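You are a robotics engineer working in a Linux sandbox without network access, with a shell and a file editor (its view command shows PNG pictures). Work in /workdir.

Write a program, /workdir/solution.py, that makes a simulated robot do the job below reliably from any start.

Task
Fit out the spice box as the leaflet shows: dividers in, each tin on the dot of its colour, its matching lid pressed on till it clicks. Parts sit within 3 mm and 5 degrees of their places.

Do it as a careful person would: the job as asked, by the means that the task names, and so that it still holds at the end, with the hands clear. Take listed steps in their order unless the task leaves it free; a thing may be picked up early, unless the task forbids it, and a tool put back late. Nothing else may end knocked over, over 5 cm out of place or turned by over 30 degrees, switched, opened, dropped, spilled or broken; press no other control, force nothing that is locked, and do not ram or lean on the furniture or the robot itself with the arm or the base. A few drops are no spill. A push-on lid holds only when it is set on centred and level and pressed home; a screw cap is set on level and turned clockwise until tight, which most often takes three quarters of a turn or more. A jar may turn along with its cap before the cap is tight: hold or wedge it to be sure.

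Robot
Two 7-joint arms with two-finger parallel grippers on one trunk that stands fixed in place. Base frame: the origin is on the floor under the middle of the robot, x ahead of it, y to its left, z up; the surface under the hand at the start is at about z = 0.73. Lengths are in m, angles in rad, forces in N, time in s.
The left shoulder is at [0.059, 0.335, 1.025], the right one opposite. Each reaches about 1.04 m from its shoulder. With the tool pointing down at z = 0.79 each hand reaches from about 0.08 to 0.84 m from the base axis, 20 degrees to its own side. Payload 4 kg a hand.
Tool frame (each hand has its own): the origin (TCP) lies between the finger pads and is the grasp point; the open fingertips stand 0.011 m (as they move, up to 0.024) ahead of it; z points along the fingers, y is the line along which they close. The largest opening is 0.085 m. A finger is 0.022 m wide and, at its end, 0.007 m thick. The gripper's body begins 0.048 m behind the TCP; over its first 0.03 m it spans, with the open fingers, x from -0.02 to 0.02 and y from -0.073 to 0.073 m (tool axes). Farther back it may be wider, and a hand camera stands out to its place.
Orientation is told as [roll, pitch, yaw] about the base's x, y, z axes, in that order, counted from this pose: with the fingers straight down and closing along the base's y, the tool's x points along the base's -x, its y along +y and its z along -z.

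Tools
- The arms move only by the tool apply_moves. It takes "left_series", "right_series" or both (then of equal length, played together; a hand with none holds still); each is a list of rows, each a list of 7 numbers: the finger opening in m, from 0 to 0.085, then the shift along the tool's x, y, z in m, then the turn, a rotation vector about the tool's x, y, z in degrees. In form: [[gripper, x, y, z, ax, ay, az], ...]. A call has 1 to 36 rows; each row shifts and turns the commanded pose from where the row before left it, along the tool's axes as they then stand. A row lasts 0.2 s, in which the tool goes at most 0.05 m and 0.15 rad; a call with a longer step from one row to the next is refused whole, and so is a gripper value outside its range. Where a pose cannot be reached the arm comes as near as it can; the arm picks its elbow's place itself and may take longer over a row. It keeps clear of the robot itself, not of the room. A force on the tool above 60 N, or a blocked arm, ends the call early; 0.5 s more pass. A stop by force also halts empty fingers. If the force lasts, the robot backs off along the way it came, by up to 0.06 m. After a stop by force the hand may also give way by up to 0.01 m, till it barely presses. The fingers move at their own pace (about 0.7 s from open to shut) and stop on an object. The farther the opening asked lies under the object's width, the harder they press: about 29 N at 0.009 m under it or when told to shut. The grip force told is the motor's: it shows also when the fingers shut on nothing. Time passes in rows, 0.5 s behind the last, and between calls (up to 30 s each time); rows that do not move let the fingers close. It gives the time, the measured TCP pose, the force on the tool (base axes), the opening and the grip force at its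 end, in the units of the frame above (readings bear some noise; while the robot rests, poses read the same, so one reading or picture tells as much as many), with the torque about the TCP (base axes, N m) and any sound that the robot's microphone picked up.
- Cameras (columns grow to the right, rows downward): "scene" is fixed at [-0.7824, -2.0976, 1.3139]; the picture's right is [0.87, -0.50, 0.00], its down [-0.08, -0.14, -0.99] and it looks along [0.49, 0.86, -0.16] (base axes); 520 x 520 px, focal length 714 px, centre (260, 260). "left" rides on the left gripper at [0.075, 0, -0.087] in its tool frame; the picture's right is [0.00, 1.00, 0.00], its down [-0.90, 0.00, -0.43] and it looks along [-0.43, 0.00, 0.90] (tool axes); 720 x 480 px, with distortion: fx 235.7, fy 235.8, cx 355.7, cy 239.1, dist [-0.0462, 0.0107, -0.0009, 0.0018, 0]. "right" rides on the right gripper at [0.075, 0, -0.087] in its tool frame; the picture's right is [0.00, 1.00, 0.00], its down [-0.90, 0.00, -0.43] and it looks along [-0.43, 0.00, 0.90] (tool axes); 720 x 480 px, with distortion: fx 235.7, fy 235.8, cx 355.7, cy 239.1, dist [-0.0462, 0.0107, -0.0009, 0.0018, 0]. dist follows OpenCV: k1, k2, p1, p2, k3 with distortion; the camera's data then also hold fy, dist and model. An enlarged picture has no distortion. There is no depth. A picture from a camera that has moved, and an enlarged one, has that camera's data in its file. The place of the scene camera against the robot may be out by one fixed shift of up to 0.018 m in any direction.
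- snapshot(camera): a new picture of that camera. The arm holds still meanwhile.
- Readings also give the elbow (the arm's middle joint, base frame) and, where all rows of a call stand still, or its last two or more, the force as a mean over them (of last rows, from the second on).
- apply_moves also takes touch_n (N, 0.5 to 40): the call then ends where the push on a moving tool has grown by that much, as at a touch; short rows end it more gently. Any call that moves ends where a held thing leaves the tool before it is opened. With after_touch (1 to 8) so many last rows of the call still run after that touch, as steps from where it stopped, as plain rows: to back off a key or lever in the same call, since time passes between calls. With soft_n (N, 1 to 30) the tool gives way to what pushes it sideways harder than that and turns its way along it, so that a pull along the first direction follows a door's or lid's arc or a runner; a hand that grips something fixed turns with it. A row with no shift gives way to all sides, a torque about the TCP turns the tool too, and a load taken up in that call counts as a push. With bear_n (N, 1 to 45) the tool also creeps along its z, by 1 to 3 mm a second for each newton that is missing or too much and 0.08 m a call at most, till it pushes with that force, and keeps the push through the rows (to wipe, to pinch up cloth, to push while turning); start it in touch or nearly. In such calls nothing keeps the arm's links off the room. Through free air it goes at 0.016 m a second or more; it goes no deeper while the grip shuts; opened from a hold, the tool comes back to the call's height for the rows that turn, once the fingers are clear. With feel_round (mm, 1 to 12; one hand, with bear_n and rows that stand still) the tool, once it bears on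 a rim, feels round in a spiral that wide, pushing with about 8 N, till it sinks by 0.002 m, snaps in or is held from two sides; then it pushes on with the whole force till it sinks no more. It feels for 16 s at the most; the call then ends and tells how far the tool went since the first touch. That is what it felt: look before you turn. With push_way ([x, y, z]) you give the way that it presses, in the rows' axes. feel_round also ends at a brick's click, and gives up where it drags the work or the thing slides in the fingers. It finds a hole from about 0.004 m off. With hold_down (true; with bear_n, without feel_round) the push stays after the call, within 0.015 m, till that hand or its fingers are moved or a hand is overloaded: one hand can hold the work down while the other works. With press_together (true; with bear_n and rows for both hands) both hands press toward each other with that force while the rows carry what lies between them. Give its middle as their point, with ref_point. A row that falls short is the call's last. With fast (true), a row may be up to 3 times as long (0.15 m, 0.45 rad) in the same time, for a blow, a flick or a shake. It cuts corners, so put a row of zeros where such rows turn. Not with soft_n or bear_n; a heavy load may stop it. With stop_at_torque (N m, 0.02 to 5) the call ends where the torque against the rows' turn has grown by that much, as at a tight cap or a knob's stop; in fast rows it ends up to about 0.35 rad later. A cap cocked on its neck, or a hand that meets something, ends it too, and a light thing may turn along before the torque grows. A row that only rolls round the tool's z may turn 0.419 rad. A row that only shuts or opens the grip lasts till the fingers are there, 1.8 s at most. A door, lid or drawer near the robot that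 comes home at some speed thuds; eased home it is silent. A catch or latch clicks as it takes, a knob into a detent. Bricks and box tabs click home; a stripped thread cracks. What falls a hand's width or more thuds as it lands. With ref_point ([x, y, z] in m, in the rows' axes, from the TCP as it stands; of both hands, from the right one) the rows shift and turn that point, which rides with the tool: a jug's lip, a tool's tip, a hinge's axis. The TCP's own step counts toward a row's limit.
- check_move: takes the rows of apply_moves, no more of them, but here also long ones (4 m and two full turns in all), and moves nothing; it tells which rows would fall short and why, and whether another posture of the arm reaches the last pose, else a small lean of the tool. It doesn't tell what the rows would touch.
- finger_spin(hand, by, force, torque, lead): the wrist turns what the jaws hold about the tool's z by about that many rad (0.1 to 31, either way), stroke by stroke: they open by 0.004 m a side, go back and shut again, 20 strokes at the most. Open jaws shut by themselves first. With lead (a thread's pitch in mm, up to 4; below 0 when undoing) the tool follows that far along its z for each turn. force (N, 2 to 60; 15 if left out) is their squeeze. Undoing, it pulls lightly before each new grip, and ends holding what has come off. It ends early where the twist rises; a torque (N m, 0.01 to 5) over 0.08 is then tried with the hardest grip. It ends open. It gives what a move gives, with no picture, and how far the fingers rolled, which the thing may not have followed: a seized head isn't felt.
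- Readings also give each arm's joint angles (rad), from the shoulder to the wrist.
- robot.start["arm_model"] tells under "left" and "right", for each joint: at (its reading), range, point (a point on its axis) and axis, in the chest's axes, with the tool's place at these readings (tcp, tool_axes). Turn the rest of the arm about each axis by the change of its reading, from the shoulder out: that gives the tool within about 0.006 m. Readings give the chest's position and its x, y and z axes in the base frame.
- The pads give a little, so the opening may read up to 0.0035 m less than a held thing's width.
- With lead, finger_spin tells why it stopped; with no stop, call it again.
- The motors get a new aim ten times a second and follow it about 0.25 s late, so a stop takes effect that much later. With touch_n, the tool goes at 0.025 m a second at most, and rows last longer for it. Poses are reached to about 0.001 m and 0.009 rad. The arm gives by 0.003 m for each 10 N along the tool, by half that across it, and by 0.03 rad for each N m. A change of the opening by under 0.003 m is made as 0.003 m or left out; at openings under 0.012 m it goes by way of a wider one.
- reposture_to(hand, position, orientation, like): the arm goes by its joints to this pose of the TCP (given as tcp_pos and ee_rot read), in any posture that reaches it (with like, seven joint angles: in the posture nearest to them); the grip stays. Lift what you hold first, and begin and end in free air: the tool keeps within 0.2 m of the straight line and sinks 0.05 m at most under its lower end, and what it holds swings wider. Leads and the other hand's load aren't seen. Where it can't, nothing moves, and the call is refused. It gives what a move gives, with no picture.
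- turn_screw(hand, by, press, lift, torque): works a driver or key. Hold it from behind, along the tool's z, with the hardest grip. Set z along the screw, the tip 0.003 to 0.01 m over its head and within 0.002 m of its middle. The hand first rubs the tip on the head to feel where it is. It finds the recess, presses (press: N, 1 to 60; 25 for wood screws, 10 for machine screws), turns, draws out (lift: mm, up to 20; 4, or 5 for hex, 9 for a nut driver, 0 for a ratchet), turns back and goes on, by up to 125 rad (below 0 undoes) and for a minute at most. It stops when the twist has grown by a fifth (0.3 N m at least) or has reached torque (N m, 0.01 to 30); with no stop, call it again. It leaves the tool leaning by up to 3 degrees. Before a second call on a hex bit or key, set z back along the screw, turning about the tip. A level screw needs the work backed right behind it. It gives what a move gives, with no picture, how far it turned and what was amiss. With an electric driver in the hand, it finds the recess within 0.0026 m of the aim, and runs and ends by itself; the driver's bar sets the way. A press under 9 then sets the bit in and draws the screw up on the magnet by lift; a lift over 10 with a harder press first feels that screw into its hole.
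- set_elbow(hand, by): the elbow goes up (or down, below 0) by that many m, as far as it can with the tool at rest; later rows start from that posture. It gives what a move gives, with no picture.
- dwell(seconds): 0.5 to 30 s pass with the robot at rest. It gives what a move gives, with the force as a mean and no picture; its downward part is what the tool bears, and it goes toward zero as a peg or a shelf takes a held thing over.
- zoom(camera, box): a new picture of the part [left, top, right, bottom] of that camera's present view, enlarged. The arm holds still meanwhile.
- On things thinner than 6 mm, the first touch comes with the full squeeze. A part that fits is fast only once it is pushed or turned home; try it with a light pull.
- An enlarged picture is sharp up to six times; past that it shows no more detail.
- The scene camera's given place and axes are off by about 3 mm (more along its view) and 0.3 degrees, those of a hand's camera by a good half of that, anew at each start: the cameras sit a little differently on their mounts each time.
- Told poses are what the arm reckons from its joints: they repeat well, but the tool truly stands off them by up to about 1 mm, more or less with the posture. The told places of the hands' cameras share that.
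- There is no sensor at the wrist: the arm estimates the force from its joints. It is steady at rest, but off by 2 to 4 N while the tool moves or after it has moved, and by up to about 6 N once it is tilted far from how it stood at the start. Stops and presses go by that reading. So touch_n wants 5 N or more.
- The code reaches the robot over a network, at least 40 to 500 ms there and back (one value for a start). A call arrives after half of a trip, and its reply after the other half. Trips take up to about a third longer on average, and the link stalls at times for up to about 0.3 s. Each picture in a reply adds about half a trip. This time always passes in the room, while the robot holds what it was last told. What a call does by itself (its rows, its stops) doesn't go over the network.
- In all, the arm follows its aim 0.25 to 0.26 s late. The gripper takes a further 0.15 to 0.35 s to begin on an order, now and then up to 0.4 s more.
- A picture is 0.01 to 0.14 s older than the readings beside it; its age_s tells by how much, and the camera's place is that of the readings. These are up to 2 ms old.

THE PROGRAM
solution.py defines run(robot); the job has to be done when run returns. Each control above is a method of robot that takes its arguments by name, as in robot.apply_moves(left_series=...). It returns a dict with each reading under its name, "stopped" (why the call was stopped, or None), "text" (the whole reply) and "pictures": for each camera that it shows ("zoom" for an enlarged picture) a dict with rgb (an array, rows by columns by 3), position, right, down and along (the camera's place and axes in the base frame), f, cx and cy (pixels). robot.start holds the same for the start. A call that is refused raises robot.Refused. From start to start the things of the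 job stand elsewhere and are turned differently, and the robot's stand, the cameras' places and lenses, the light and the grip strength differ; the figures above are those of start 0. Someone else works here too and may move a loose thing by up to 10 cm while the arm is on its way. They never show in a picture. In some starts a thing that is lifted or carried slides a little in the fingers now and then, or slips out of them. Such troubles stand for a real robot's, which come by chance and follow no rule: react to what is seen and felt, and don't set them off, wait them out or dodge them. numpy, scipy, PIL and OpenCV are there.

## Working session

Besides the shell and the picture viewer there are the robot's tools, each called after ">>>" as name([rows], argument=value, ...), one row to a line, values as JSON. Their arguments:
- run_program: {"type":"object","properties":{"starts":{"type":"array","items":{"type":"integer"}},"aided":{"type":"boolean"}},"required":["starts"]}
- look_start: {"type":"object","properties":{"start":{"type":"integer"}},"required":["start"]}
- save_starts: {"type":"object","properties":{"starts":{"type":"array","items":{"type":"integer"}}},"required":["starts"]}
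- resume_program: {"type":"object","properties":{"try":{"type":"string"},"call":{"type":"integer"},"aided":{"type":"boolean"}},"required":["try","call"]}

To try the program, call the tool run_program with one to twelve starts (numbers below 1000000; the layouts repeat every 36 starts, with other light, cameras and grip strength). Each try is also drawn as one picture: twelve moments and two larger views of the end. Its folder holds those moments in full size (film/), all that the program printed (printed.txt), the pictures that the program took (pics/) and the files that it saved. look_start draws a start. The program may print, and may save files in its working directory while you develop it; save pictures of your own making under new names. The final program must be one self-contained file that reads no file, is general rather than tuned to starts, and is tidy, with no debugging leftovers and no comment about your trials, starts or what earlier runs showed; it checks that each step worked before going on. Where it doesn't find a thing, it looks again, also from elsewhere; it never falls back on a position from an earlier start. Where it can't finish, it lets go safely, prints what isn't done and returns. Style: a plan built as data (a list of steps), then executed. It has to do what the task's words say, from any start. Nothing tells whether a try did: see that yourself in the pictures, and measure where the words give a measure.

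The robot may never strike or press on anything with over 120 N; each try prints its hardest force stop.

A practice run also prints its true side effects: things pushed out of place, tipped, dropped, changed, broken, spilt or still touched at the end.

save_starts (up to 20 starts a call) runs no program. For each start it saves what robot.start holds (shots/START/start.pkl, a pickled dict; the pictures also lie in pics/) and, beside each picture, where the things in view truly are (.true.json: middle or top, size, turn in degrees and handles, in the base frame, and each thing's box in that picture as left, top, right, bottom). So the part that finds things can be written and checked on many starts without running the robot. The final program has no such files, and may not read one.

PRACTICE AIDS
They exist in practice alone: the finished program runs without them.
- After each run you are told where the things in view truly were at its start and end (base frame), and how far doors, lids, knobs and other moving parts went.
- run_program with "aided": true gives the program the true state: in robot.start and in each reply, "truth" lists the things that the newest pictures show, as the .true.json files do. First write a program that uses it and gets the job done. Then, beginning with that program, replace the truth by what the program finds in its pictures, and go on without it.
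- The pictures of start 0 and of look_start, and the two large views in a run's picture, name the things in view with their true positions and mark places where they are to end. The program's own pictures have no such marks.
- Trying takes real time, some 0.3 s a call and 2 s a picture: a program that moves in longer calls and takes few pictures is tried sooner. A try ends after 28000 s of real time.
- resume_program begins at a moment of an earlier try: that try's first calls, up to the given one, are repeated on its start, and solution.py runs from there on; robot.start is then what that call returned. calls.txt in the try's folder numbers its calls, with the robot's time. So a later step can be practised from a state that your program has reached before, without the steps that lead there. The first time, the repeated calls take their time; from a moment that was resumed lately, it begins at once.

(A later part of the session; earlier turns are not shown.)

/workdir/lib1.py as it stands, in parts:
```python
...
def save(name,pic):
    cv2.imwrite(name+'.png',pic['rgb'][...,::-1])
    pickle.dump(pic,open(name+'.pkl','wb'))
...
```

>>> run_program(starts=[44,46,47,48,49,52], aided=false)

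```text
start 44: the program ran to its end; ended at 1409 s after 917 calls; force stops 0; side effects: none; picture: runs/038_start44/film.png
truly, at the start (base frame, m): spice box middle [0.561, 0.4, 0.754], turned -90.0 degrees; long divider middle [0.681, 0.4, 0.754], turned -90.0 degrees; short divider middle [0.606, 0.591, 0.746], turned 32.0 degrees; short divider middle [0.721, 0.326, 0.754], turned -90.0 degrees; short divider middle [0.761, 0.4, 0.754], turned -90.0 degrees; red tin middle [0.337, 0.767, 0.759], turned 83.0 degrees; yellow tin middle [0.827, 0.676, 0.759], turned 116.0 degrees; green tin middle [0.641, 0.673, 0.759], turned -14.0 degrees; blue tin middle [0.546, 0.743, 0.759], turned -80.0 degrees; orange tin middle [0.459, 0.573, 0.759], turned -30.0 degrees; black tin middle [0.396, 0.433, 0.759], turned 8.0 degrees; white tin middle [0.371, 0.694, 0.759], turned -83.0 degrees; purple tin middle [0.74, 0.619, 0.759], turned 67.0 degrees; red lid middle [0.532, 0.151, 0.737], turned -60.0 degrees; yellow lid middle [0.571, 0.231, 0.737], turned 168.0 degrees; green lid middle [0.739, 0.019, 0.737], turned -97.0 degrees
truly, at the end (base frame, m): spice box middle [0.561, 0.4, 0.754], turned -90.0 degrees; long divider middle [0.561, 0.4, 0.762], turned 90.0 degrees; short divider middle [0.561, 0.342, 0.762], turned 0.0 degrees; short divider middle [0.561, 0.458, 0.762], turned 0.0 degrees; short divider middle [0.561, 0.4, 0.762], turned 180.0 degrees; red tin middle [0.59, 0.488, 0.775], turned 90.0 degrees; yellow tin middle [0.591, 0.429, 0.775], turned 146.0 degrees; orange tin middle [0.533, 0.486, 0.775], turned -14.0 degrees; black tin middle [0.533, 0.43, 0.775], turned 38.0 degrees; white tin middle [0.533, 0.371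, 0.775], turned -83.0 degrees; purple tin middle [0.533, 0.312, 0.775], turned 51.0 degrees; red lid middle [0.59, 0.488, 0.801], turned -1.0 degrees; yellow lid middle [0.591, 0.429, 0.801], turned -73.0 degrees; green lid middle [0.59, 0.372, 0.801], turned -113.0 degrees; blue lid middle [0.592, 0.312, 0.801], turned -78.0 degrees; orange lid middle [0.533, 0.486, 0.801], turned -64.0 degrees
long divider: the long divider has slid in the fingers
short divider: stopped in row 4 (left hand): the held thing left the tool; the commanded pose is now the measured one
short divider: the short divider has slid in the fingers
red tin: the red tin is not where it was
red tin: the fingers met something on their way down to the red tin

start 46: the program ran to its end; ended at 1619 s after 917 calls; force stops 0; side effects: none; picture: runs/038_start46/film.png
truly, at the start (base frame, m): spice box middle [0.459, 0.23, 0.754], turned -8.0 degrees; long divider middle [0.647, 0.282, 0.754], turned -89.0 degrees; short divider middle [0.619, 0.51, 0.746], turned 49.0 degrees; short divider middle [0.533, 0.34, 0.746], turned 178.0 degrees; short divider middle [0.823, 0.558, 0.746], turned -13.0 degrees; red tin middle [0.525, 0.65, 0.759], turned -132.0 degrees; yellow tin middle [0.601, 0.623, 0.759], turned 133.0 degrees; green tin middle [0.535, 0.501, 0.759], turned -105.0 degrees; blue tin middle [0.553, 0.759, 0.759], turned 0.0 degrees; orange tin middle [0.73, 0.471, 0.759], turned -120.0 degrees; black tin middle [0.305, 0.555, 0.759], turned -22.0 degrees; white tin middle [0.724, 0.663, 0.759], turned -162.0 degrees; purple tin middle [0.422, 0.387, 0.759], turned 37.0 degrees; red lid middle [0.536, 0.073, 0.737], turned 56.0 degrees; yellow lid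 middle [0.524, -0.009, 0.737], turned -151.0 degrees; green lid middle [0.375, 0.061, 0.737], turned -22.0 degrees
truly, at the end (base frame, m): spice box middle [0.459, 0.23, 0.754], turned -8.0 degrees; long divider middle [0.459, 0.229, 0.762], turned -8.0 degrees; short divider middle [0.459, 0.229, 0.762], turned 82.0 degrees; short divider middle [0.402, 0.238, 0.762], turned 82.0 degrees; short divider middle [0.517, 0.221, 0.762], turned -98.0 degrees; red tin middle [0.377, 0.271, 0.775], turned -155.0 degrees; yellow tin middle [0.435, 0.262, 0.775], turned 109.0 degrees; green tin middle [0.492, 0.254, 0.775], turned -113.0 degrees; blue tin middle [0.55, 0.245, 0.775], turned -37.0 degrees; orange tin middle [0.369, 0.213, 0.775], turned 127.0 degrees; black tin middle [0.426, 0.204, 0.775], turned -25.0 degrees; white tin middle [0.484, 0.196, 0.775], turned 131.0 degrees; purple tin middle [0.541, 0.188, 0.775], turned -31.0 degrees; red lid middle [0.377, 0.271, 0.801], turned -51.0 degrees; yellow lid middle [0.435, 0.262, 0.801], turned -161.0 degrees; green lid middle [0.492, 0.254, 0.801], turned 60.0 degrees
short divider: the short divider has slid in the fingers
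white tin: the white tin has slid in the fingers
yellow lid: the yellow lid has slid in the fingers
red lid: the red lid is not where it was
purple lid: the purple lid has slid in the fingers

start 47: the program ran to its end; ended at 1022 s after 771 calls; force stops 0; side effects: none; picture: runs/038_start47/film.png
truly, at the start (base frame, m): spice box middle [0.561, 0.3, 0.754], turned -90.0 degrees; long divider middle [0.681, 0.3, 0.754], turned -90.0 degrees; short divider middle [0.721, 0.374, 0.754], turned -90.0 degrees; short divider middle [0.704, 0.136, 0.734], turned 179.0 degrees; short divider middle [0.761, 0.3, 0.754], turned -90.0 degrees; red tin middle [0.581, 0.57, 0.759], turned 61.0 degrees; yellow tin middle [0.306, 0.592, 0.759], turned -73.0 degrees; green tin middle [0.744, 0.575, 0.759], turned 155.0 degrees; blue tin middle [0.46, 0.521, 0.759], turned 88.0 degrees; orange tin middle [0.594, 0.486, 0.759], turned 145.0 degrees; black tin middle [0.405, 0.657, 0.759], turned 127.0 degrees; white tin middle [0.698, 0.506, 0.759], turned -172.0 degrees; purple tin middle [0.659, 0.668, 0.759], turned -167.0 degrees; red lid middle [0.434, -0.119, 0.737], turned 100.0 degrees; yellow lid middle [0.714, 0.094, 0.737], turned -163.0 degrees; green lid middle [0.494, 0.028, 0.737], turned 116.0 degrees
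truly, at the end (base frame, m): spice box middle [0.561, 0.3, 0.754], turned -90.0 degrees; long divider middle [0.561, 0.3, 0.762], turned -90.0 degrees; short divider middle [0.561, 0.358, 0.762], turned -180.0 degrees; short divider middle [0.561, 0.242, 0.762], turned 0.0 degrees; short divider middle [0.561, 0.3, 0.762], turned 0.0 degrees; red tin middle [0.59, 0.387, 0.775], turned 77.0 degrees; yellow tin middle [0.591, 0.33, 0.775], turned -73.0 degrees; green tin middle [0.59, 0.271, 0.775], turned 98.0 degrees; blue tin middle [0.591, 0.213, 0.775], turned 57.0 degrees; orange tin middle [0.534, 0.388, 0.775], turned 176.0 degrees; black tin middle [0.533, 0.329, 0.775], turned 127.0 degrees; white tin middle [0.533, 0.271, 0.775], turned -172.0 degrees; purple tin middle [0.532, 0.214, 0.775], turned 164.0 degrees; red lid middle [0.59, 0.387, 0.801], turned -170.0 degrees; yellow lid middle [0.591, 0.33, 0.801], turned -103.0 degrees; green lid middle [0.59, 0.271, 0.801], turned -169.0 degrees

start 48: the program ran to its end; ended at 1515 s after 945 calls; force stops 0; side effects: none; picture: runs/038_start48/film.png
truly, at the start (base frame, m): spice box middle [0.553, 0.319, 0.754], turned -84.0 degrees; long divider middle [0.681, 0.3, 0.754], turned -90.0 degrees; short divider middle [0.657, 0.716, 0.746], turned 88.0 degrees; short divider middle [0.415, 0.273, 0.746], turned 127.0 degrees; short divider middle [0.761, 0.3, 0.754], turned -90.0 degrees; red tin middle [0.382, 0.473, 0.759], turned 115.0 degrees; yellow tin middle [0.622, 0.519, 0.759], turned 132.0 degrees; green tin middle [0.518, 0.659, 0.759], turned -124.0 degrees; blue tin middle [0.429, 0.597, 0.759], turned 169.0 degrees; orange tin middle [0.601, 0.742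, 0.759], turned -87.0 degrees; black tin middle [0.761, 0.637, 0.759], turned 52.0 degrees; white tin middle [0.653, 0.603, 0.759], turned -138.0 degrees; purple tin middle [0.704, 0.49, 0.759], turned 125.0 degrees; red lid middle [0.569, 0.126, 0.737], turned 143.0 degrees; yellow lid middle [0.776, 0.018, 0.737], turned -37.0 degrees; green lid middle [0.43, 0.01, 0.737], turned 3.0 degrees
truly, at the end (base frame, m): spice box middle [0.553, 0.319, 0.754], turned -84.0 degrees; long divider middle [0.553, 0.319, 0.762], turned -84.0 degrees; short divider middle [0.553, 0.319, 0.762], turned 6.0 degrees; short divider middle [0.547, 0.376, 0.762], turned -174.0 degrees; short divider middle [0.559, 0.261, 0.762], turned 6.0 degrees; red tin middle [0.572, 0.407, 0.775], turned 136.0 degrees; yellow tin middle [0.579, 0.351, 0.775], turned 78.0 degrees; green tin middle [0.586, 0.293, 0.775], turned -179.0 degrees; blue tin middle [0.592, 0.235, 0.775], turned 120.0 degrees; orange tin middle [0.515, 0.402, 0.775], turned -66.0 degrees; black tin middle [0.522, 0.344, 0.775], turned 74.0 degrees; white tin middle [0.528, 0.286, 0.775], turned 153.0 degrees; purple tin middle [0.534, 0.229, 0.775], turned 132.0 degrees; red lid middle [0.572, 0.407, 0.801], turned 149.0 degrees; yellow lid middle [0.579, 0.351, 0.801], turned 44.0 degrees; green lid middle [0.586, 0.293, 0.801], turned 99.0 degrees
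blue tin: the blue tin is not where it was
blue tin: stopped in row 2 (left hand): the held thing left the tool; the commanded pose is now the measured one
green tin: stopped in row 2 (left hand): the held thing left the tool; the commanded pose is now the measured one

start 49: the program ran to its end; ended at 1111 s after 911 calls; force stops 0; side effects: none; picture: runs/038_start49/film.png
truly, at the start (base frame, m): spice box middle [0.57, 0.334, 0.754], turned -92.0 degrees; long divider middle [0.363, 0.542, 0.746], turned 87.0 degrees; short divider middle [0.666, 0.544, 0.746], turned -19.0 degrees; short divider middle [0.721, 0.276, 0.754], turned -90.0 degrees; short divider middle [0.441, 0.394, 0.746], turned -62.0 degrees; red tin middle [0.375, 0.745, 0.759], turned -51.0 degrees; yellow tin middle [0.699, 0.722, 0.759], turned -26.0 degrees; green tin middle [0.668, 0.625, 0.759], turned -36.0 degrees; blue tin middle [0.517, 0.613, 0.759], turned -47.0 degrees; orange tin middle [0.558, 0.521, 0.759], turned 150.0 degrees; black tin middle [0.529, 0.722, 0.759], turned -33.0 degrees; white tin middle [0.594, 0.611, 0.759], turned -116.0 degrees; purple tin middle [0.604, 0.727, 0.759], turned 19.0 degrees; red lid middle [0.421, 0.056, 0.737], turned 108.0 degrees; yellow lid middle [0.735, 0.08, 0.737], turned -159.0 degrees; green lid middle [0.38, 0.274, 0.737], turned -24.0 degrees
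truly, at the end (base frame, m): spice box middle [0.57, 0.334, 0.754], turned -92.0 degrees; long divider middle [0.57, 0.334, 0.762], turned 88.0 degrees; short divider middle [0.571, 0.392, 0.762], turned -2.0 degrees; short divider middle [0.567, 0.276, 0.762], turned 178.0 degrees; short divider middle [0.57, 0.334, 0.762], turned -2.0 degrees; red tin middle [0.602, 0.42, 0.775], turned -43.0 degrees; yellow tin middle [0.6, 0.362, 0.775], turned -13.0 degrees; orange tin middle [0.545, 0.421, 0.775], turned 178.0 degrees; black tin middle [0.543, 0.364, 0.775], turned -35.0 degrees; white tin middle [0.54, 0.306, 0.775], turned 80.0 degrees; red lid middle [0.602, 0.42, 0.801], turned -179.0 degrees; yellow lid middle [0.6, 0.362, 0.801], turned -101.0 degrees; green lid middle [0.599, 0.304, 0.802], turned -56.0 degrees; orange lid middle [0.545, 0.421, 0.801], turned -74.0 degrees; black lid middle [0.543, 0.364, 0.801], turned 15.0 degrees; white lid middle [0.54, 0.306, 0.801], turned 3.0 degrees
blue tin: the blue tin has slid in the fingers
red tin: stopped in row 2 (left hand): the held thing left the tool; the commanded pose is now the measured one
white tin: the white tin has slid in the fingers
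white tin: the white tin has slid in the fingers

start 52: the program ran to its end; ended at 1008 s after 827 calls; force stops 0; side effects: none; picture: runs/038_start52/film.png
truly, at the start (base frame, m): spice box middle [0.49, 0.285, 0.754], turned 161.0 degrees; long divider middle [0.724, 0.309, 0.754], turned -87.0 degrees; short divider middle [0.761, 0.104, 0.746], turned 163.0 degrees; short divider middle [0.768, 0.237, 0.754], turned -87.0 degrees; short divider middle [0.584, 0.413, 0.746], turned -176.0 degrees; red tin middle [0.767, 0.514, 0.759], turned 2.0 degrees; yellow tin middle [0.429, 0.456, 0.759], turned -32.0 degrees; green tin middle [0.549, 0.734, 0.759], turned 106.0 degrees; blue tin middle [0.421, 0.553, 0.759], turned -13.0 degrees; orange tin middle [0.563, 0.46, 0.759], turned 175.0 degrees; black tin middle [0.808, 0.59, 0.759], turned 159.0 degrees; white tin middle [0.734, 0.702, 0.759], turned -88.0 degrees; purple tin middle [0.678, 0.568, 0.759], turned 152.0 degrees; red lid middle [0.628, -0.098, 0.737], turned 163.0 degrees; yellow lid middle [0.835, -0.003, 0.737], turned 152.0 degrees; green lid middle [0.573, 0.132, 0.737], turned 10.0 degrees
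truly, at the end (base frame, m): spice box middle [0.49, 0.285, 0.754], turned 161.0 degrees; long divider middle [0.49, 0.284, 0.762], turned -19.0 degrees; short divider middle [0.545, 0.265, 0.762], turned -109.0 degrees; short divider middle [0.49, 0.284, 0.762], turned 71.0 degrees; short divider middle [0.436, 0.304, 0.762], turned -109.0 degrees; red tin middle [0.563, 0.228, 0.775], turned -32.0 degrees; yellow tin middle [0.508, 0.248, 0.775], turned -36.0 degrees; green tin middle [0.454, 0.266, 0.775], turned 71.0 degrees; blue tin middle [0.399, 0.284, 0.775], turned -32.0 degrees; orange tin middle [0.583, 0.284, 0.775], turned -174.0 degrees; black tin middle [0.527, 0.301, 0.775], turned 82.0 degrees; red lid middle [0.563, 0.228, 0.801], turned 129.0 degrees; yellow lid middle [0.508, 0.248, 0.801], turned -167.0 degrees; green lid middle [0.454, 0.266, 0.801], turned -8.0 degrees; blue lid middle [0.399, 0.284, 0.801], turned -128.0 degrees; orange lid middle [0.583, 0.284, 0.801], turned 173.0 degrees
black tin: the black tin has slid in the fingers
blue lid: the blue lid has slid in the fingers
```

```bash
cd /workdir; d=runs/038_start44; ls $d $d/film; head -5 $d/calls.txt; tail -3 $d/calls.txt; grep -c snap $d/calls.txt; ls $d/pics | tail -5; cmp solution.py $d/solution.py && echo same
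```

```text
runs/038_start44:
calls.txt
film
film.png
pics
printed.txt
solution.py

runs/038_start44/film:
00_0s.png
01_34s.png
02_100s.png
03_152s.png
04_215s.png
05_328s.png
06_505s.png
07_699s.png
08_864s.png
09_1011s.png
10_1247s.png
11_1409s.png
1 0.2 s snapshot
2 0.7 s snapshot
3 1.8 s apply_moves
4 6.3 s reposture_to
5 10.6 s apply_moves
915 1405.5 s zoom
916 1406.8 s apply_moves
917 1409.2 s reposture_to
47
971_zoom.png
973_zoom.json
973_zoom.png
974_zoom.json
974_zoom.png
same
```

```bash
cd /workdir; cat > endchk.py <<'E'
import sys,re,numpy as np
DOTS={"blue":(1.5,.5),"green":(.5,.5),"yellow":(-.5,.5),"red":(-1.5,.5),"purple":(1.5,-.5),"white":(.5,-.5),"black":(-.5,-.5),"orange":(-1.5,-.5)}
for line in open(sys.argv[1]):
    if ':' not in line: continue
    tag,rest=line.split(':',1)
    T=[(n.strip(),np.array([float(x),float(y),float(z)]),float(a)) for n,x,y,z,a in re.findall(r'([a-z ]+?) middle \[(\S+), (\S+), (\S+)\], turned (\S+)',rest)]
    _,p,a=T[0]; best=None
    for da in np.linspace(-.5,.5,21):
        c,s=np.cos(np.radians(a+da)),np.sin(np.radians(a+da)); R=np.array([[c,s],[-s,c]]); e=[]
        for n,q,b in T[1:]:
            l=R@(q-p)[:2]*1000
            if 'long' in n: e.append((np.linalg.norm(l),n,abs((b-a+90)%180-90),q[2]))
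            elif 'short' in n: e.append((min(np.linalg.norm(l-[k*58,0]) for k in(-1,0,1)),n,abs((b-a)%180-90),q[2]))
            else: e.append((np.linalg.norm(l-np.array(DOTS[n.split()[0]])*58),n,0,q[2]))
        if abs(da)<1e-6: plain=e
        sc=sum(x[0]**2 for x in e)
        if best is None or sc<best[0]: best=(sc,e)
    w=max(plain); w2=max(best[1])
    print(tag,len(T)-1,'parts; worst %.1f mm (%s); with box yaw unrounded %.1f; worst turn %.0f deg; heights'%(w[0],w[1],w2[0],max(x[2] for x in plain)),sorted({x[3] for x in plain}))
E
cat > e038.txt <<'E'
44: spice box middle [0.561, 0.4, 0.754], turned -90.0 degrees; long divider middle [0.561, 0.4, 0.762], turned 90.0 degrees; short divider middle [0.561, 0.342, 0.762], turned 0.0 degrees; short divider middle [0.561, 0.458, 0.762], turned 0.0 degrees; short divider middle [0.561, 0.4, 0.762], turned 180.0 degrees; red tin middle [0.59, 0.488, 0.775], turned 90.0 degrees; yellow tin middle [0.591, 0.429, 0.775], turned 146.0 degrees; orange tin middle [0.533, 0.486, 0.775], turned -14.0 degrees; black tin middle [0.533, 0.43, 0.775], turned 38.0 degrees; white tin middle [0.533, 0.371, 0.775], turned -83.0 degrees; purple tin middle [0.533, 0.312, 0.775], turned 51.0 degrees; red lid middle [0.59, 0.488, 0.801], turned -1.0 degrees; yellow lid middle [0.591, 0.429, 0.801], turned -73.0 degrees; green lid middle [0.59, 0.372, 0.801], turned -113.0 degrees; blue lid middle [0.592, 0.312, 0.801], turned -78.0 degrees; orange lid middle [0.533, 0.486, 0.801], turned -64.0 degrees
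46: spice box middle [0.459, 0.23, 0.754], turned -8.0 degrees; long divider middle [0.459, 0.229, 0.762], turned -8.0 degrees; short divider middle [0.459, 0.229, 0.762], turned 82.0 degrees; short divider middle [0.402, 0.238, 0.762], turned 82.0 degrees; short divider middle [0.517, 0.221, 0.762], turned -98.0 degrees; red tin middle [0.377, 0.271, 0.775], turned -155.0 degrees; yellow tin middle [0.435, 0.262, 0.775], turned 109.0 degrees; green tin middle [0.492, 0.254, 0.775], turned -113.0 degrees; blue tin middle [0.55, 0.245, 0.775], turned -37.0 degrees; orange tin middle [0.369, 0.213, 0.775], turned 127.0 degrees; black tin middle [0.426, 0.204, 0.775], turned -25.0 degrees; white tin middle [0.484, 0.196, 0.775], turned 131.0 degrees; purple tin middle [0.541, 0.188, 0.775], turned -31.0 degrees; red lid middle [0.377, 0.271, 0.801], turned -51.0 degrees; yellow lid middle [0.435, 0.262, 0.801], turned -161.0 degrees; green lid middle [0.492, 0.254, 0.801], turned 60.0 degrees
47: spice box middle [0.561, 0.3, 0.754], turned -90.0 degrees; long divider middle [0.561, 0.3, 0.762], turned -90.0 degrees; short divider middle [0.561, 0.358, 0.762], turned -180.0 degrees; short divider middle [0.561, 0.242, 0.762], turned 0.0 degrees; short divider middle [0.561, 0.3, 0.762], turned 0.0 degrees; red tin middle [0.59, 0.387, 0.775], turned 77.0 degrees; yellow tin middle [0.591, 0.33, 0.775], turned -73.0 degrees; green tin middle [0.59, 0.271, 0.775], turned 98.0 degrees; blue tin middle [0.591, 0.213, 0.775], turned 57.0 degrees; orange tin middle [0.534, 0.388, 0.775], turned 176.0 degrees; black tin middle [0.533, 0.329, 0.775], turned 127.0 degrees; white tin middle [0.533, 0.271, 0.775], turned -172.0 degrees; purple tin middle [0.532, 0.214, 0.775], turned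 164.0 degrees; red lid middle [0.59, 0.387, 0.801], turned -170.0 degrees; yellow lid middle [0.591, 0.33, 0.801], turned -103.0 degrees; green lid middle [0.59, 0.271, 0.801], turned -169.0 degrees
48: spice box middle [0.553, 0.319, 0.754], turned -84.0 degrees; long divider middle [0.553, 0.319, 0.762], turned -84.0 degrees; short divider middle [0.553, 0.319, 0.762], turned 6.0 degrees; short divider middle [0.547, 0.376, 0.762], turned -174.0 degrees; short divider middle [0.559, 0.261, 0.762], turned 6.0 degrees; red tin middle [0.572, 0.407, 0.775], turned 136.0 degrees; yellow tin middle [0.579, 0.351, 0.775], turned 78.0 degrees; green tin middle [0.586, 0.293, 0.775], turned -179.0 degrees; blue tin middle [0.592, 0.235, 0.775], turned 120.0 degrees; orange tin middle [0.515, 0.402, 0.775], turned -66.0 degrees; black tin middle [0.522, 0.344, 0.775], turned 74.0 degrees; white tin middle [0.528, 0.286, 0.775], turned 153.0 degrees; purple tin middle [0.534, 0.229, 0.775], turned 132.0 degrees; red lid middle [0.572, 0.407, 0.801], turned 149.0 degrees; yellow lid middle [0.579, 0.351, 0.801], turned 44.0 degrees; green lid middle [0.586, 0.293, 0.801], turned 99.0 degrees
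49: spice box middle [0.57, 0.334, 0.754], turned -92.0 degrees; long divider middle [0.57, 0.334, 0.762], turned 88.0 degrees; short divider middle [0.571, 0.392, 0.762], turned -2.0 degrees; short divider middle [0.567, 0.276, 0.762], turned 178.0 degrees; short divider middle [0.57, 0.334, 0.762], turned -2.0 degrees; red tin middle [0.602, 0.42, 0.775], turned -43.0 degrees; yellow tin middle [0.6, 0.362, 0.775], turned -13.0 degrees; orange tin middle [0.545, 0.421, 0.775], turned 178.0 degrees; black tin middle [0.543, 0.364, 0.775], turned -35.0 degrees; white tin middle [0.54, 0.306, 0.775], turned 80.0 degrees; red lid middle [0.602, 0.42, 0.801], turned -179.0 degrees; yellow lid middle [0.6, 0.362, 0.801], turned -101.0 degrees; green lid middle [0.599, 0.304, 0.802], turned -56.0 degrees; orange lid middle [0.545, 0.421, 0.801], turned -74.0 degrees; black lid middle [0.543, 0.364, 0.801], turned 15.0 degrees; white lid middle [0.54, 0.306, 0.801], turned 3.0 degrees
52: spice box middle [0.49, 0.285, 0.754], turned 161.0 degrees; long divider middle [0.49, 0.284, 0.762], turned -19.0 degrees; short divider middle [0.545, 0.265, 0.762], turned -109.0 degrees; short divider middle [0.49, 0.284, 0.762], turned 71.0 degrees; short divider middle [0.436, 0.304, 0.762], turned -109.0 degrees; red tin middle [0.563, 0.228, 0.775], turned -32.0 degrees; yellow tin middle [0.508, 0.248, 0.775], turned -36.0 degrees; green tin middle [0.454, 0.266, 0.775], turned 71.0 degrees; blue tin middle [0.399, 0.284, 0.775], turned -32.0 degrees; orange tin middle [0.583, 0.284, 0.775], turned -174.0 degrees; black tin middle [0.527, 0.301, 0.775], turned 82.0 degrees; red lid middle [0.563, 0.228, 0.801], turned 129.0 degrees; yellow lid middle [0.508, 0.248, 0.801], turned -167.0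 degrees; green lid middle [0.454, 0.266, 0.801], turned -8.0 degrees; blue lid middle [0.399, 0.284, 0.801], turned -128.0 degrees; orange lid middle [0.583, 0.284, 0.801], turned 173.0 degrees
E
python3 endchk.py e038.txt
cat > endpics.py <<'E'
import sys,glob
from PIL import Image,ImageDraw
ds=sys.argv[1:]; W,H=600,400
M=Image.new('RGB',(W*3,H*((len(ds)+2)//3)))
for i,d in enumerate(ds):
    z=sorted(glob.glob(d+'/pics/*_zoom.png'),key=lambda f:int(f.split('/')[-1].split('_')[0]))[-2]
    im=Image.open(z).convert('RGB').resize((W,H)); ImageDraw.Draw(im).text((5,5),d,fill='yellow'); M.paste(im,(W*(i%3),H*(i//3)))
M.save('ends.png')
E
python3 endpics.py runs/038*
```

```text
44 15 parts; worst 2.2 mm (blue lid); with box yaw unrounded 2.1; worst turn 0 deg; heights [np.float64(0.762), np.float64(0.775), np.float64(0.801)]
46 15 parts; worst 1.8 mm (blue tin); with box yaw unrounded 1.5; worst turn 0 deg; heights [np.float64(0.762), np.float64(0.775), np.float64(0.801)]
47 15 parts; worst 2.2 mm (orange tin); with box yaw unrounded 2.0; worst turn 0 deg; heights [np.float64(0.762), np.float64(0.775), np.float64(0.801)]
48 15 parts; worst 1.7 mm (red tin); with box yaw unrounded 1.7; worst turn 0 deg; heights [np.float64(0.762), np.float64(0.775), np.float64(0.801)]
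49 15 parts; worst 1.3 mm (orange tin); with box yaw unrounded 1.3; worst turn 0 deg; heights [np.float64(0.762), np.float64(0.775), np.float64(0.801), np.float64(0.802)]
52 15 parts; worst 2.0 mm (blue tin); with box yaw unrounded 2.0; worst turn 0 deg; heights [np.float64(0.762), np.float64(0.775), np.float64(0.801)]
```

View /workdir/ends.png

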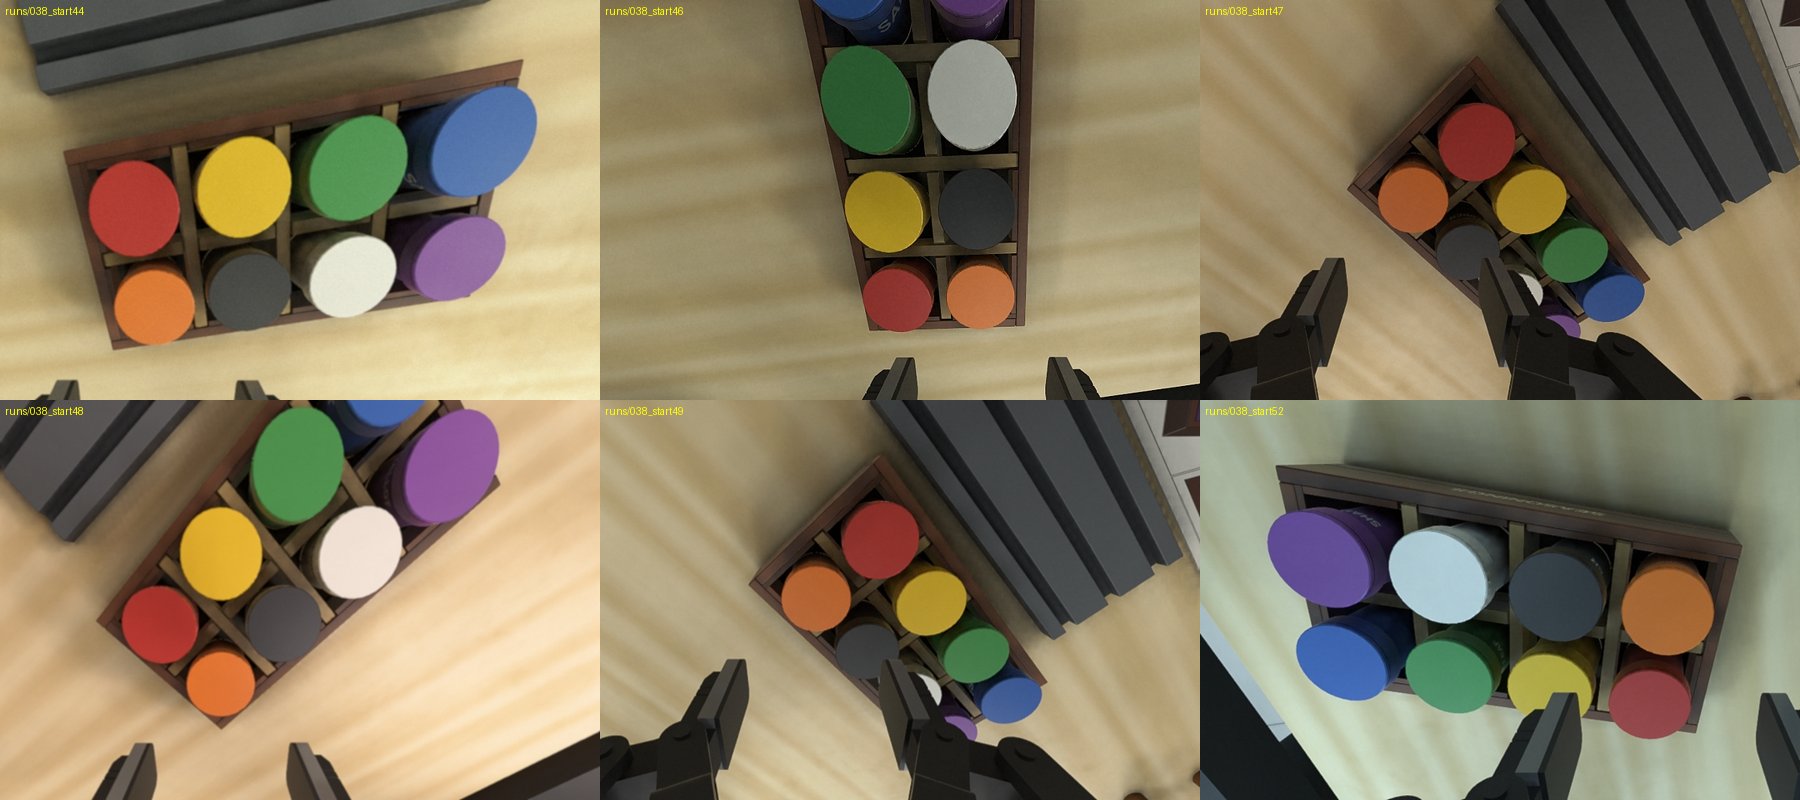

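>>> run_program(starts=[59,63,64,71,39,43], aided=false)

```text
start 59: the program ran to its end; ended at 1339 s after 1006 calls; force stops 0; side effects: none; picture: runs/039_start59/film.png
truly, at the start (base frame, m): spice box middle [0.565, 0.334, 0.754], turned -92.0 degrees; long divider middle [0.681, 0.35, 0.754], turned -90.0 degrees; short divider middle [0.565, 0.513, 0.746], turned -10.0 degrees; short divider middle [0.716, 0.202, 0.746], turned -173.0 degrees; short divider middle [0.8, 0.05, 0.746], turned -135.0 degrees; red tin middle [0.456, 0.539, 0.759], turned -64.0 degrees; yellow tin middle [0.431, 0.613, 0.759], turned 3.0 degrees; green tin middle [0.559, 0.585, 0.759], turned 66.0 degrees; blue tin middle [0.649, 0.64, 0.759], turned -34.0 degrees; orange tin middle [0.725, 0.536, 0.759], turned 157.0 degrees; black tin middle [0.448, 0.433, 0.759], turned 6.0 degrees; white tin middle [0.626, 0.811, 0.759], turned 142.0 degrees; purple tin middle [0.58, 0.716, 0.759], turned 64.0 degrees; red lid middle [0.414, -0.028, 0.737], turned -7.0 degrees; yellow lid middle [0.737, 0.139, 0.737], turned -91.0 degrees; green lid middle [0.657, 0.085, 0.737], turned 43.0 degrees
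truly, at the end (base frame, m): spice box middle [0.565, 0.334, 0.754], turned -92.0 degrees; long divider middle [0.565, 0.334, 0.762], turned -92.0 degrees; short divider middle [0.567, 0.392, 0.762], turned -2.0 degrees; short divider middle [0.562, 0.277, 0.762], turned 178.0 degrees; short divider middle [0.564, 0.334, 0.762], turned 178.0 degrees; red tin middle [0.596, 0.42, 0.775], turned -51.0 degrees; yellow tin middle [0.595, 0.362, 0.775], turned 12.0 degrees; green tin middle [0.593, 0.304, 0.775], turned 79.0 degrees; blue tin middle [0.59, 0.246, 0.775], turned -66.0 degrees; orange tin middle [0.54, 0.423, 0.775], turned 154.0 degrees; black tin middle [0.537, 0.365, 0.775], turned 34.0 degrees; white tin middle [0.534, 0.307, 0.775], turned 141.0 degrees; purple tin middle [0.533, 0.248, 0.775], turned 32.0 degrees; red lid middle [0.596, 0.42, 0.801], turned -10.0 degrees; yellow lid middle [0.595, 0.362, 0.801], turned -108.0 degrees; green lid middle [0.593, 0.304, 0.801], turned 99.0 degrees
long divider: the long divider cannot be pressed home
short divider: the short divider has slid in the fingers
white lid: stopped in row 5 (left hand): the held thing left the tool; the commanded pose is now the measured one
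black lid: the fingers met something on their way down to the black lid
black lid: the black lid is not where it was

start 63: the program ran to its end; ended at 1054 s after 787 calls; force stops 0; side effects: none; picture: runs/039_start63/film.png
truly, at the start (base frame, m): spice box middle [0.568, 0.286, 0.754], turned -92.0 degrees; long divider middle [0.681, 0.3, 0.754], turned -90.0 degrees; short divider middle [0.721, 0.374, 0.754], turned -90.0 degrees; short divider middle [0.721, 0.226, 0.754], turned -90.0 degrees; short divider middle [0.761, 0.3, 0.754], turned -90.0 degrees; red tin middle [0.405, 0.619, 0.759], turned -74.0 degrees; yellow tin middle [0.716, 0.65, 0.759], turned -61.0 degrees; green tin middle [0.622, 0.571, 0.759], turned 58.0 degrees; blue tin middle [0.491, 0.529, 0.759], turned -120.0 degrees; orange tin middle [0.637, 0.774, 0.759], turned -31.0 degrees; black tin middle [0.449, 0.402, 0.759], turned -116.0 degrees; white tin middle [0.606, 0.659, 0.759], turned 68.0 degrees; purple tin middle [0.817, 0.591, 0.759], turned 16.0 degrees; red lid middle [0.658, -0.027, 0.737], turned 3.0 degrees; yellow lid middle [0.36, 0.067, 0.737], turned -86.0 degrees; green lid middle [0.632, 0.109, 0.737], turned 49.0 degrees
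truly, at the end (base frame, m): spice box middle [0.568, 0.286, 0.754], turned -92.0 degrees; long divider middle [0.568, 0.286, 0.762], turned -92.0 degrees; short divider middle [0.57, 0.344, 0.762], turned 178.0 degrees; short divider middle [0.568, 0.286, 0.762], turned 178.0 degrees; short divider middle [0.566, 0.228, 0.762], turned -2.0 degrees; yellow tin middle [0.599, 0.315, 0.775], turned -48.0 degrees; green tin middle [0.597, 0.257, 0.775], turned 71.0 degrees; blue tin middle [0.594, 0.197, 0.775], turned -152.0 degrees; orange tin middle [0.543, 0.374, 0.775], turned -34.0 degrees; black tin middle [0.542, 0.317, 0.775], turned -88.0 degrees; white tin middle [0.538, 0.258, 0.775], turned 80.0 degrees; purple tin middle [0.536, 0.2, 0.775], turned 14.0 degrees; red lid middle [0.601, 0.372, 0.801], turned -14.0 degrees; yellow lid middle [0.599, 0.315, 0.801], turned 1.0 degrees; green lid middle [0.597, 0.257, 0.801], turned 31.0 degrees; blue lid middle [0.594, 0.197, 0.801], turned -26.0 degrees
orange tin: the orange tin is not where it was

start 64: the program ran to its end; ended at 1029 s after 840 calls; force stops 0; side effects: none; picture: runs/039_start64/film.png
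truly, at the start (base frame, m): spice box middle [0.554, 0.299, 0.754], turned -92.0 degrees; long divider middle [0.671, 0.28, 0.754], turned -89.0 degrees; short divider middle [0.771, 0.608, 0.746], turned -96.0 degrees; short divider middle [0.712, 0.207, 0.754], turned -89.0 degrees; short divider middle [0.751, 0.281, 0.754], turned -89.0 degrees; red tin middle [0.41, 0.321, 0.759], turned -126.0 degrees; yellow tin middle [0.584, 0.548, 0.759], turned -110.0 degrees; green tin middle [0.599, 0.476, 0.759], turned 11.0 degrees; blue tin middle [0.552, 0.671, 0.759], turned -174.0 degrees; orange tin middle [0.354, 0.413, 0.759], turned 26.0 degrees; black tin middle [0.39, 0.636, 0.759], turned 28.0 degrees; white tin middle [0.676, 0.533, 0.759], turned -175.0 degrees; purple tin middle [0.659, 0.697, 0.759], turned -11.0 degrees; red lid middle [0.426, 0.083, 0.737], turned 90.0 degrees; yellow lid middle [0.709, 0.084, 0.737], turned 66.0 degrees; green lid middle [0.516, -0.01, 0.737], turned -73.0 degrees
truly, at the end (base frame, m): spice box middle [0.554, 0.299, 0.754], turned -92.0 degrees; long divider middle [0.554, 0.299, 0.762], turned -92.0 degrees; short divider middle [0.553, 0.241, 0.762], turned 178.0 degrees; short divider middle [0.556, 0.357, 0.762], turned -1.0 degrees; short divider middle [0.554, 0.299, 0.762], turned 179.0 degrees; red tin middle [0.586, 0.386, 0.775], turned -149.0 degrees; yellow tin middle [0.585, 0.327, 0.775], turned -97.0 degrees; green tin middle [0.583, 0.27, 0.775], turned 39.0 degrees; blue tin middle [0.581, 0.212, 0.775], turned 154.0 degrees; orange tin middle [0.528, 0.388, 0.775], turned 55.0 degrees; black tin middle [0.526, 0.329, 0.775], turned 29.0 degrees; white tin middle [0.524, 0.271, 0.775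], turned 128.0 degrees; purple tin middle [0.524, 0.213, 0.775], turned -42.0 degrees; red lid middle [0.586, 0.386, 0.801], turned 74.0 degrees; yellow lid middle [0.585, 0.327, 0.801], turned 34.0 degrees; green lid middle [0.583, 0.27, 0.801], turned -79.0 degrees
red tin: the red tin has slid in the fingers
white tin: the white tin is not where it was

start 71: the program ran to its end; ended at 1093 s after 836 calls; force stops 0; side effects: none; picture: runs/039_start71/film.png
truly, at the start (base frame, m): spice box middle [0.4, 0.202, 0.754], turned 3.0 degrees; long divider middle [0.681, 0.3, 0.754], turned -90.0 degrees; short divider middle [0.647, 0.507, 0.746], turned 25.0 degrees; short divider middle [0.603, 0.054, 0.746], turned -15.0 degrees; short divider middle [0.761, 0.3, 0.754], turned -90.0 degrees; red tin middle [0.418, 0.534, 0.759], turned 127.0 degrees; yellow tin middle [0.513, 0.619, 0.759], turned 26.0 degrees; green tin middle [0.567, 0.703, 0.759], turned -179.0 degrees; blue tin middle [0.766, 0.581, 0.759], turned 4.0 degrees; orange tin middle [0.535, 0.51, 0.759], turned 68.0 degrees; black tin middle [0.415, 0.449, 0.759], turned -35.0 degrees; white tin middle [0.552, 0.429, 0.759], turned 6.0 degrees; purple tin middle [0.698, 0.674, 0.759], turned 132.0 degrees; red lid middle [0.403, -0.117, 0.737], turned -78.0 degrees; yellow lid middle [0.743, 0.086, 0.737], turned 171.0 degrees; green lid middle [0.496, 0.348, 0.737], turned 117.0 degrees
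truly, at the end (base frame, m): spice box middle [0.4, 0.202, 0.754], turned 3.0 degrees; long divider middle [0.4, 0.202, 0.762], turned 3.0 degrees; short divider middle [0.342, 0.2, 0.762], turned -87.0 degrees; short divider middle [0.4, 0.203, 0.762], turned -87.0 degrees; short divider middle [0.458, 0.205, 0.762], turned -87.0 degrees; yellow tin middle [0.371, 0.231, 0.775], turned -1.0 degrees; green tin middle [0.428, 0.233, 0.775], turned 159.0 degrees; blue tin middle [0.486, 0.236, 0.775], turned -8.0 degrees; orange tin middle [0.316, 0.169, 0.775], turned 12.0 degrees; black tin middle [0.372, 0.172, 0.775], turned -93.0 degrees; white tin middle [0.43, 0.175, 0.775], turned -52.0 degrees; purple tin middle [0.488, 0.178, 0.775], turned 60.0 degrees; red lid middle [0.312, 0.227, 0.801], turned -60.0 degrees; yellow lid middle [0.371, 0.231, 0.801], turned 129.0 degrees; green lid middle [0.428, 0.233, 0.801], turned 164.0 degrees; blue lid middle [0.486, 0.236, 0.801], turned -28.0 degrees
green tin: the green tin is not where it was
orange lid: stopped in row 3 (left hand): the held thing left the tool; the commanded pose is now the measured one

start 39: the program ran to its end; ended at 926 s after 765 calls; force stops 0; side effects: none; picture: runs/039_start39/film.png
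truly, at the start (base frame, m): spice box middle [0.454, 0.351, 0.754], turned -91.0 degrees; long divider middle [0.681, 0.3, 0.754], turned -90.0 degrees; short divider middle [0.596, 0.239, 0.746], turned -109.0 degrees; short divider middle [0.527, 0.149, 0.746], turned 95.0 degrees; short divider middle [0.761, 0.3, 0.754], turned -90.0 degrees; red tin middle [0.64, 0.739, 0.759], turned 72.0 degrees; yellow tin middle [0.728, 0.652, 0.759], turned -135.0 degrees; green tin middle [0.405, 0.52, 0.759], turned -72.0 degrees; blue tin middle [0.687, 0.476, 0.759], turned 10.0 degrees; orange tin middle [0.567, 0.476, 0.759], turned -157.0 degrees; black tin middle [0.491, 0.613, 0.759], turned -82.0 degrees; white tin middle [0.619, 0.349, 0.759], turned 2.0 degrees; purple tin middle [0.388, 0.707, 0.759], turned -173.0 degrees; red lid middle [0.562, -0.065, 0.737], turned -60.0 degrees; yellow lid middle [0.616, 0.044, 0.737], turned -22.0 degrees; green lid middle [0.583, 0.13, 0.737], turned -116.0 degrees
truly, at the end (base frame, m): spice box middle [0.454, 0.351, 0.754], turned -91.0 degrees; long divider middle [0.454, 0.351, 0.762], turned -91.0 degrees; short divider middle [0.455, 0.351, 0.762], turned 179.0 degrees; short divider middle [0.456, 0.409, 0.762], turned 179.0 degrees; short divider middle [0.453, 0.293, 0.762], turned 179.0 degrees; red tin middle [0.487, 0.437, 0.775], turned 85.0 degrees; yellow tin middle [0.485, 0.38, 0.775], turned -121.0 degrees; green tin middle [0.484, 0.322, 0.775], turned -74.0 degrees; blue tin middle [0.483, 0.263, 0.775], turned -6.0 degrees; orange tin middle [0.428, 0.439, 0.775], turned -128.0 degrees; black tin middle [0.426, 0.382, 0.775], turned -67.0 degrees; white tin middle [0.425, 0.323, 0.775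], turned -40.0 degrees; purple tin middle [0.424, 0.264, 0.775], turned 141.0 degrees; red lid middle [0.487, 0.437, 0.801], turned -1.0 degrees; yellow lid middle [0.485, 0.38, 0.801], turned -38.0 degrees; green lid middle [0.484, 0.322, 0.801], turned -57.0 degrees
white tin: the white tin is not where it was

start 43: the program ran to its end; ended at 981 s after 750 calls; force stops 0; side effects: none; picture: runs/039_start43/film.png
truly, at the start (base frame, m): spice box middle [0.485, 0.278, 0.754], turned -15.0 degrees; long divider middle [0.781, 0.3, 0.754], turned -90.0 degrees; short divider middle [0.884, 0.627, 0.746], turned 9.0 degrees; short divider middle [0.68, 0.114, 0.746], turned -93.0 degrees; short divider middle [0.706, 0.254, 0.746], turned 109.0 degrees; red tin middle [0.488, 0.431, 0.759], turned 54.0 degrees; yellow tin middle [0.668, 0.411, 0.759], turned 28.0 degrees; green tin middle [0.608, 0.485, 0.759], turned -30.0 degrees; blue tin middle [0.652, 0.559, 0.759], turned 145.0 degrees; orange tin middle [0.752, 0.618, 0.759], turned 49.0 degrees; black tin middle [0.791, 0.699, 0.759], turned 35.0 degrees; white tin middle [0.739, 0.498, 0.759], turned -129.0 degrees; purple tin middle [0.43, 0.588, 0.759], turned -96.0 degrees; red lid middle [0.418, 0.053, 0.737], turned 160.0 degrees; yellow lid middle [0.761, 0.113, 0.737], turned 46.0 degrees; green lid middle [0.749, -0.085, 0.737], turned 84.0 degrees
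truly, at the end (base frame, m): spice box middle [0.485, 0.278, 0.754], turned -15.0 degrees; long divider middle [0.485, 0.278, 0.762], turned -15.0 degrees; short divider middle [0.541, 0.262, 0.762], turned 75.0 degrees; short divider middle [0.485, 0.277, 0.762], turned 75.0 degrees; short divider middle [0.429, 0.292, 0.762], turned -105.0 degrees; red tin middle [0.409, 0.329, 0.775], turned 54.0 degrees; orange tin middle [0.394, 0.273, 0.775], turned 48.0 degrees; black tin middle [0.45, 0.257, 0.775], turned 34.0 degrees; white tin middle [0.506, 0.241, 0.775], turned -114.0 degrees; purple tin middle [0.561, 0.227, 0.775], turned -96.0 degrees; red lid middle [0.409, 0.329, 0.801], turned 145.0 degrees; yellow lid middle [0.465, 0.313, 0.801], turned 106.0 degrees; green lid middle [0.519, 0.298, 0.801], turned 53.0 degrees; blue lid middle [0.577, 0.282, 0.801], turned 135.0 degrees; orange lid middle [0.394, 0.273, 0.801], turned -40.0 degrees; black lid middle [0.45, 0.257, 0.801], turned -93.0 degrees
short divider: the short divider has slid in the fingers
```

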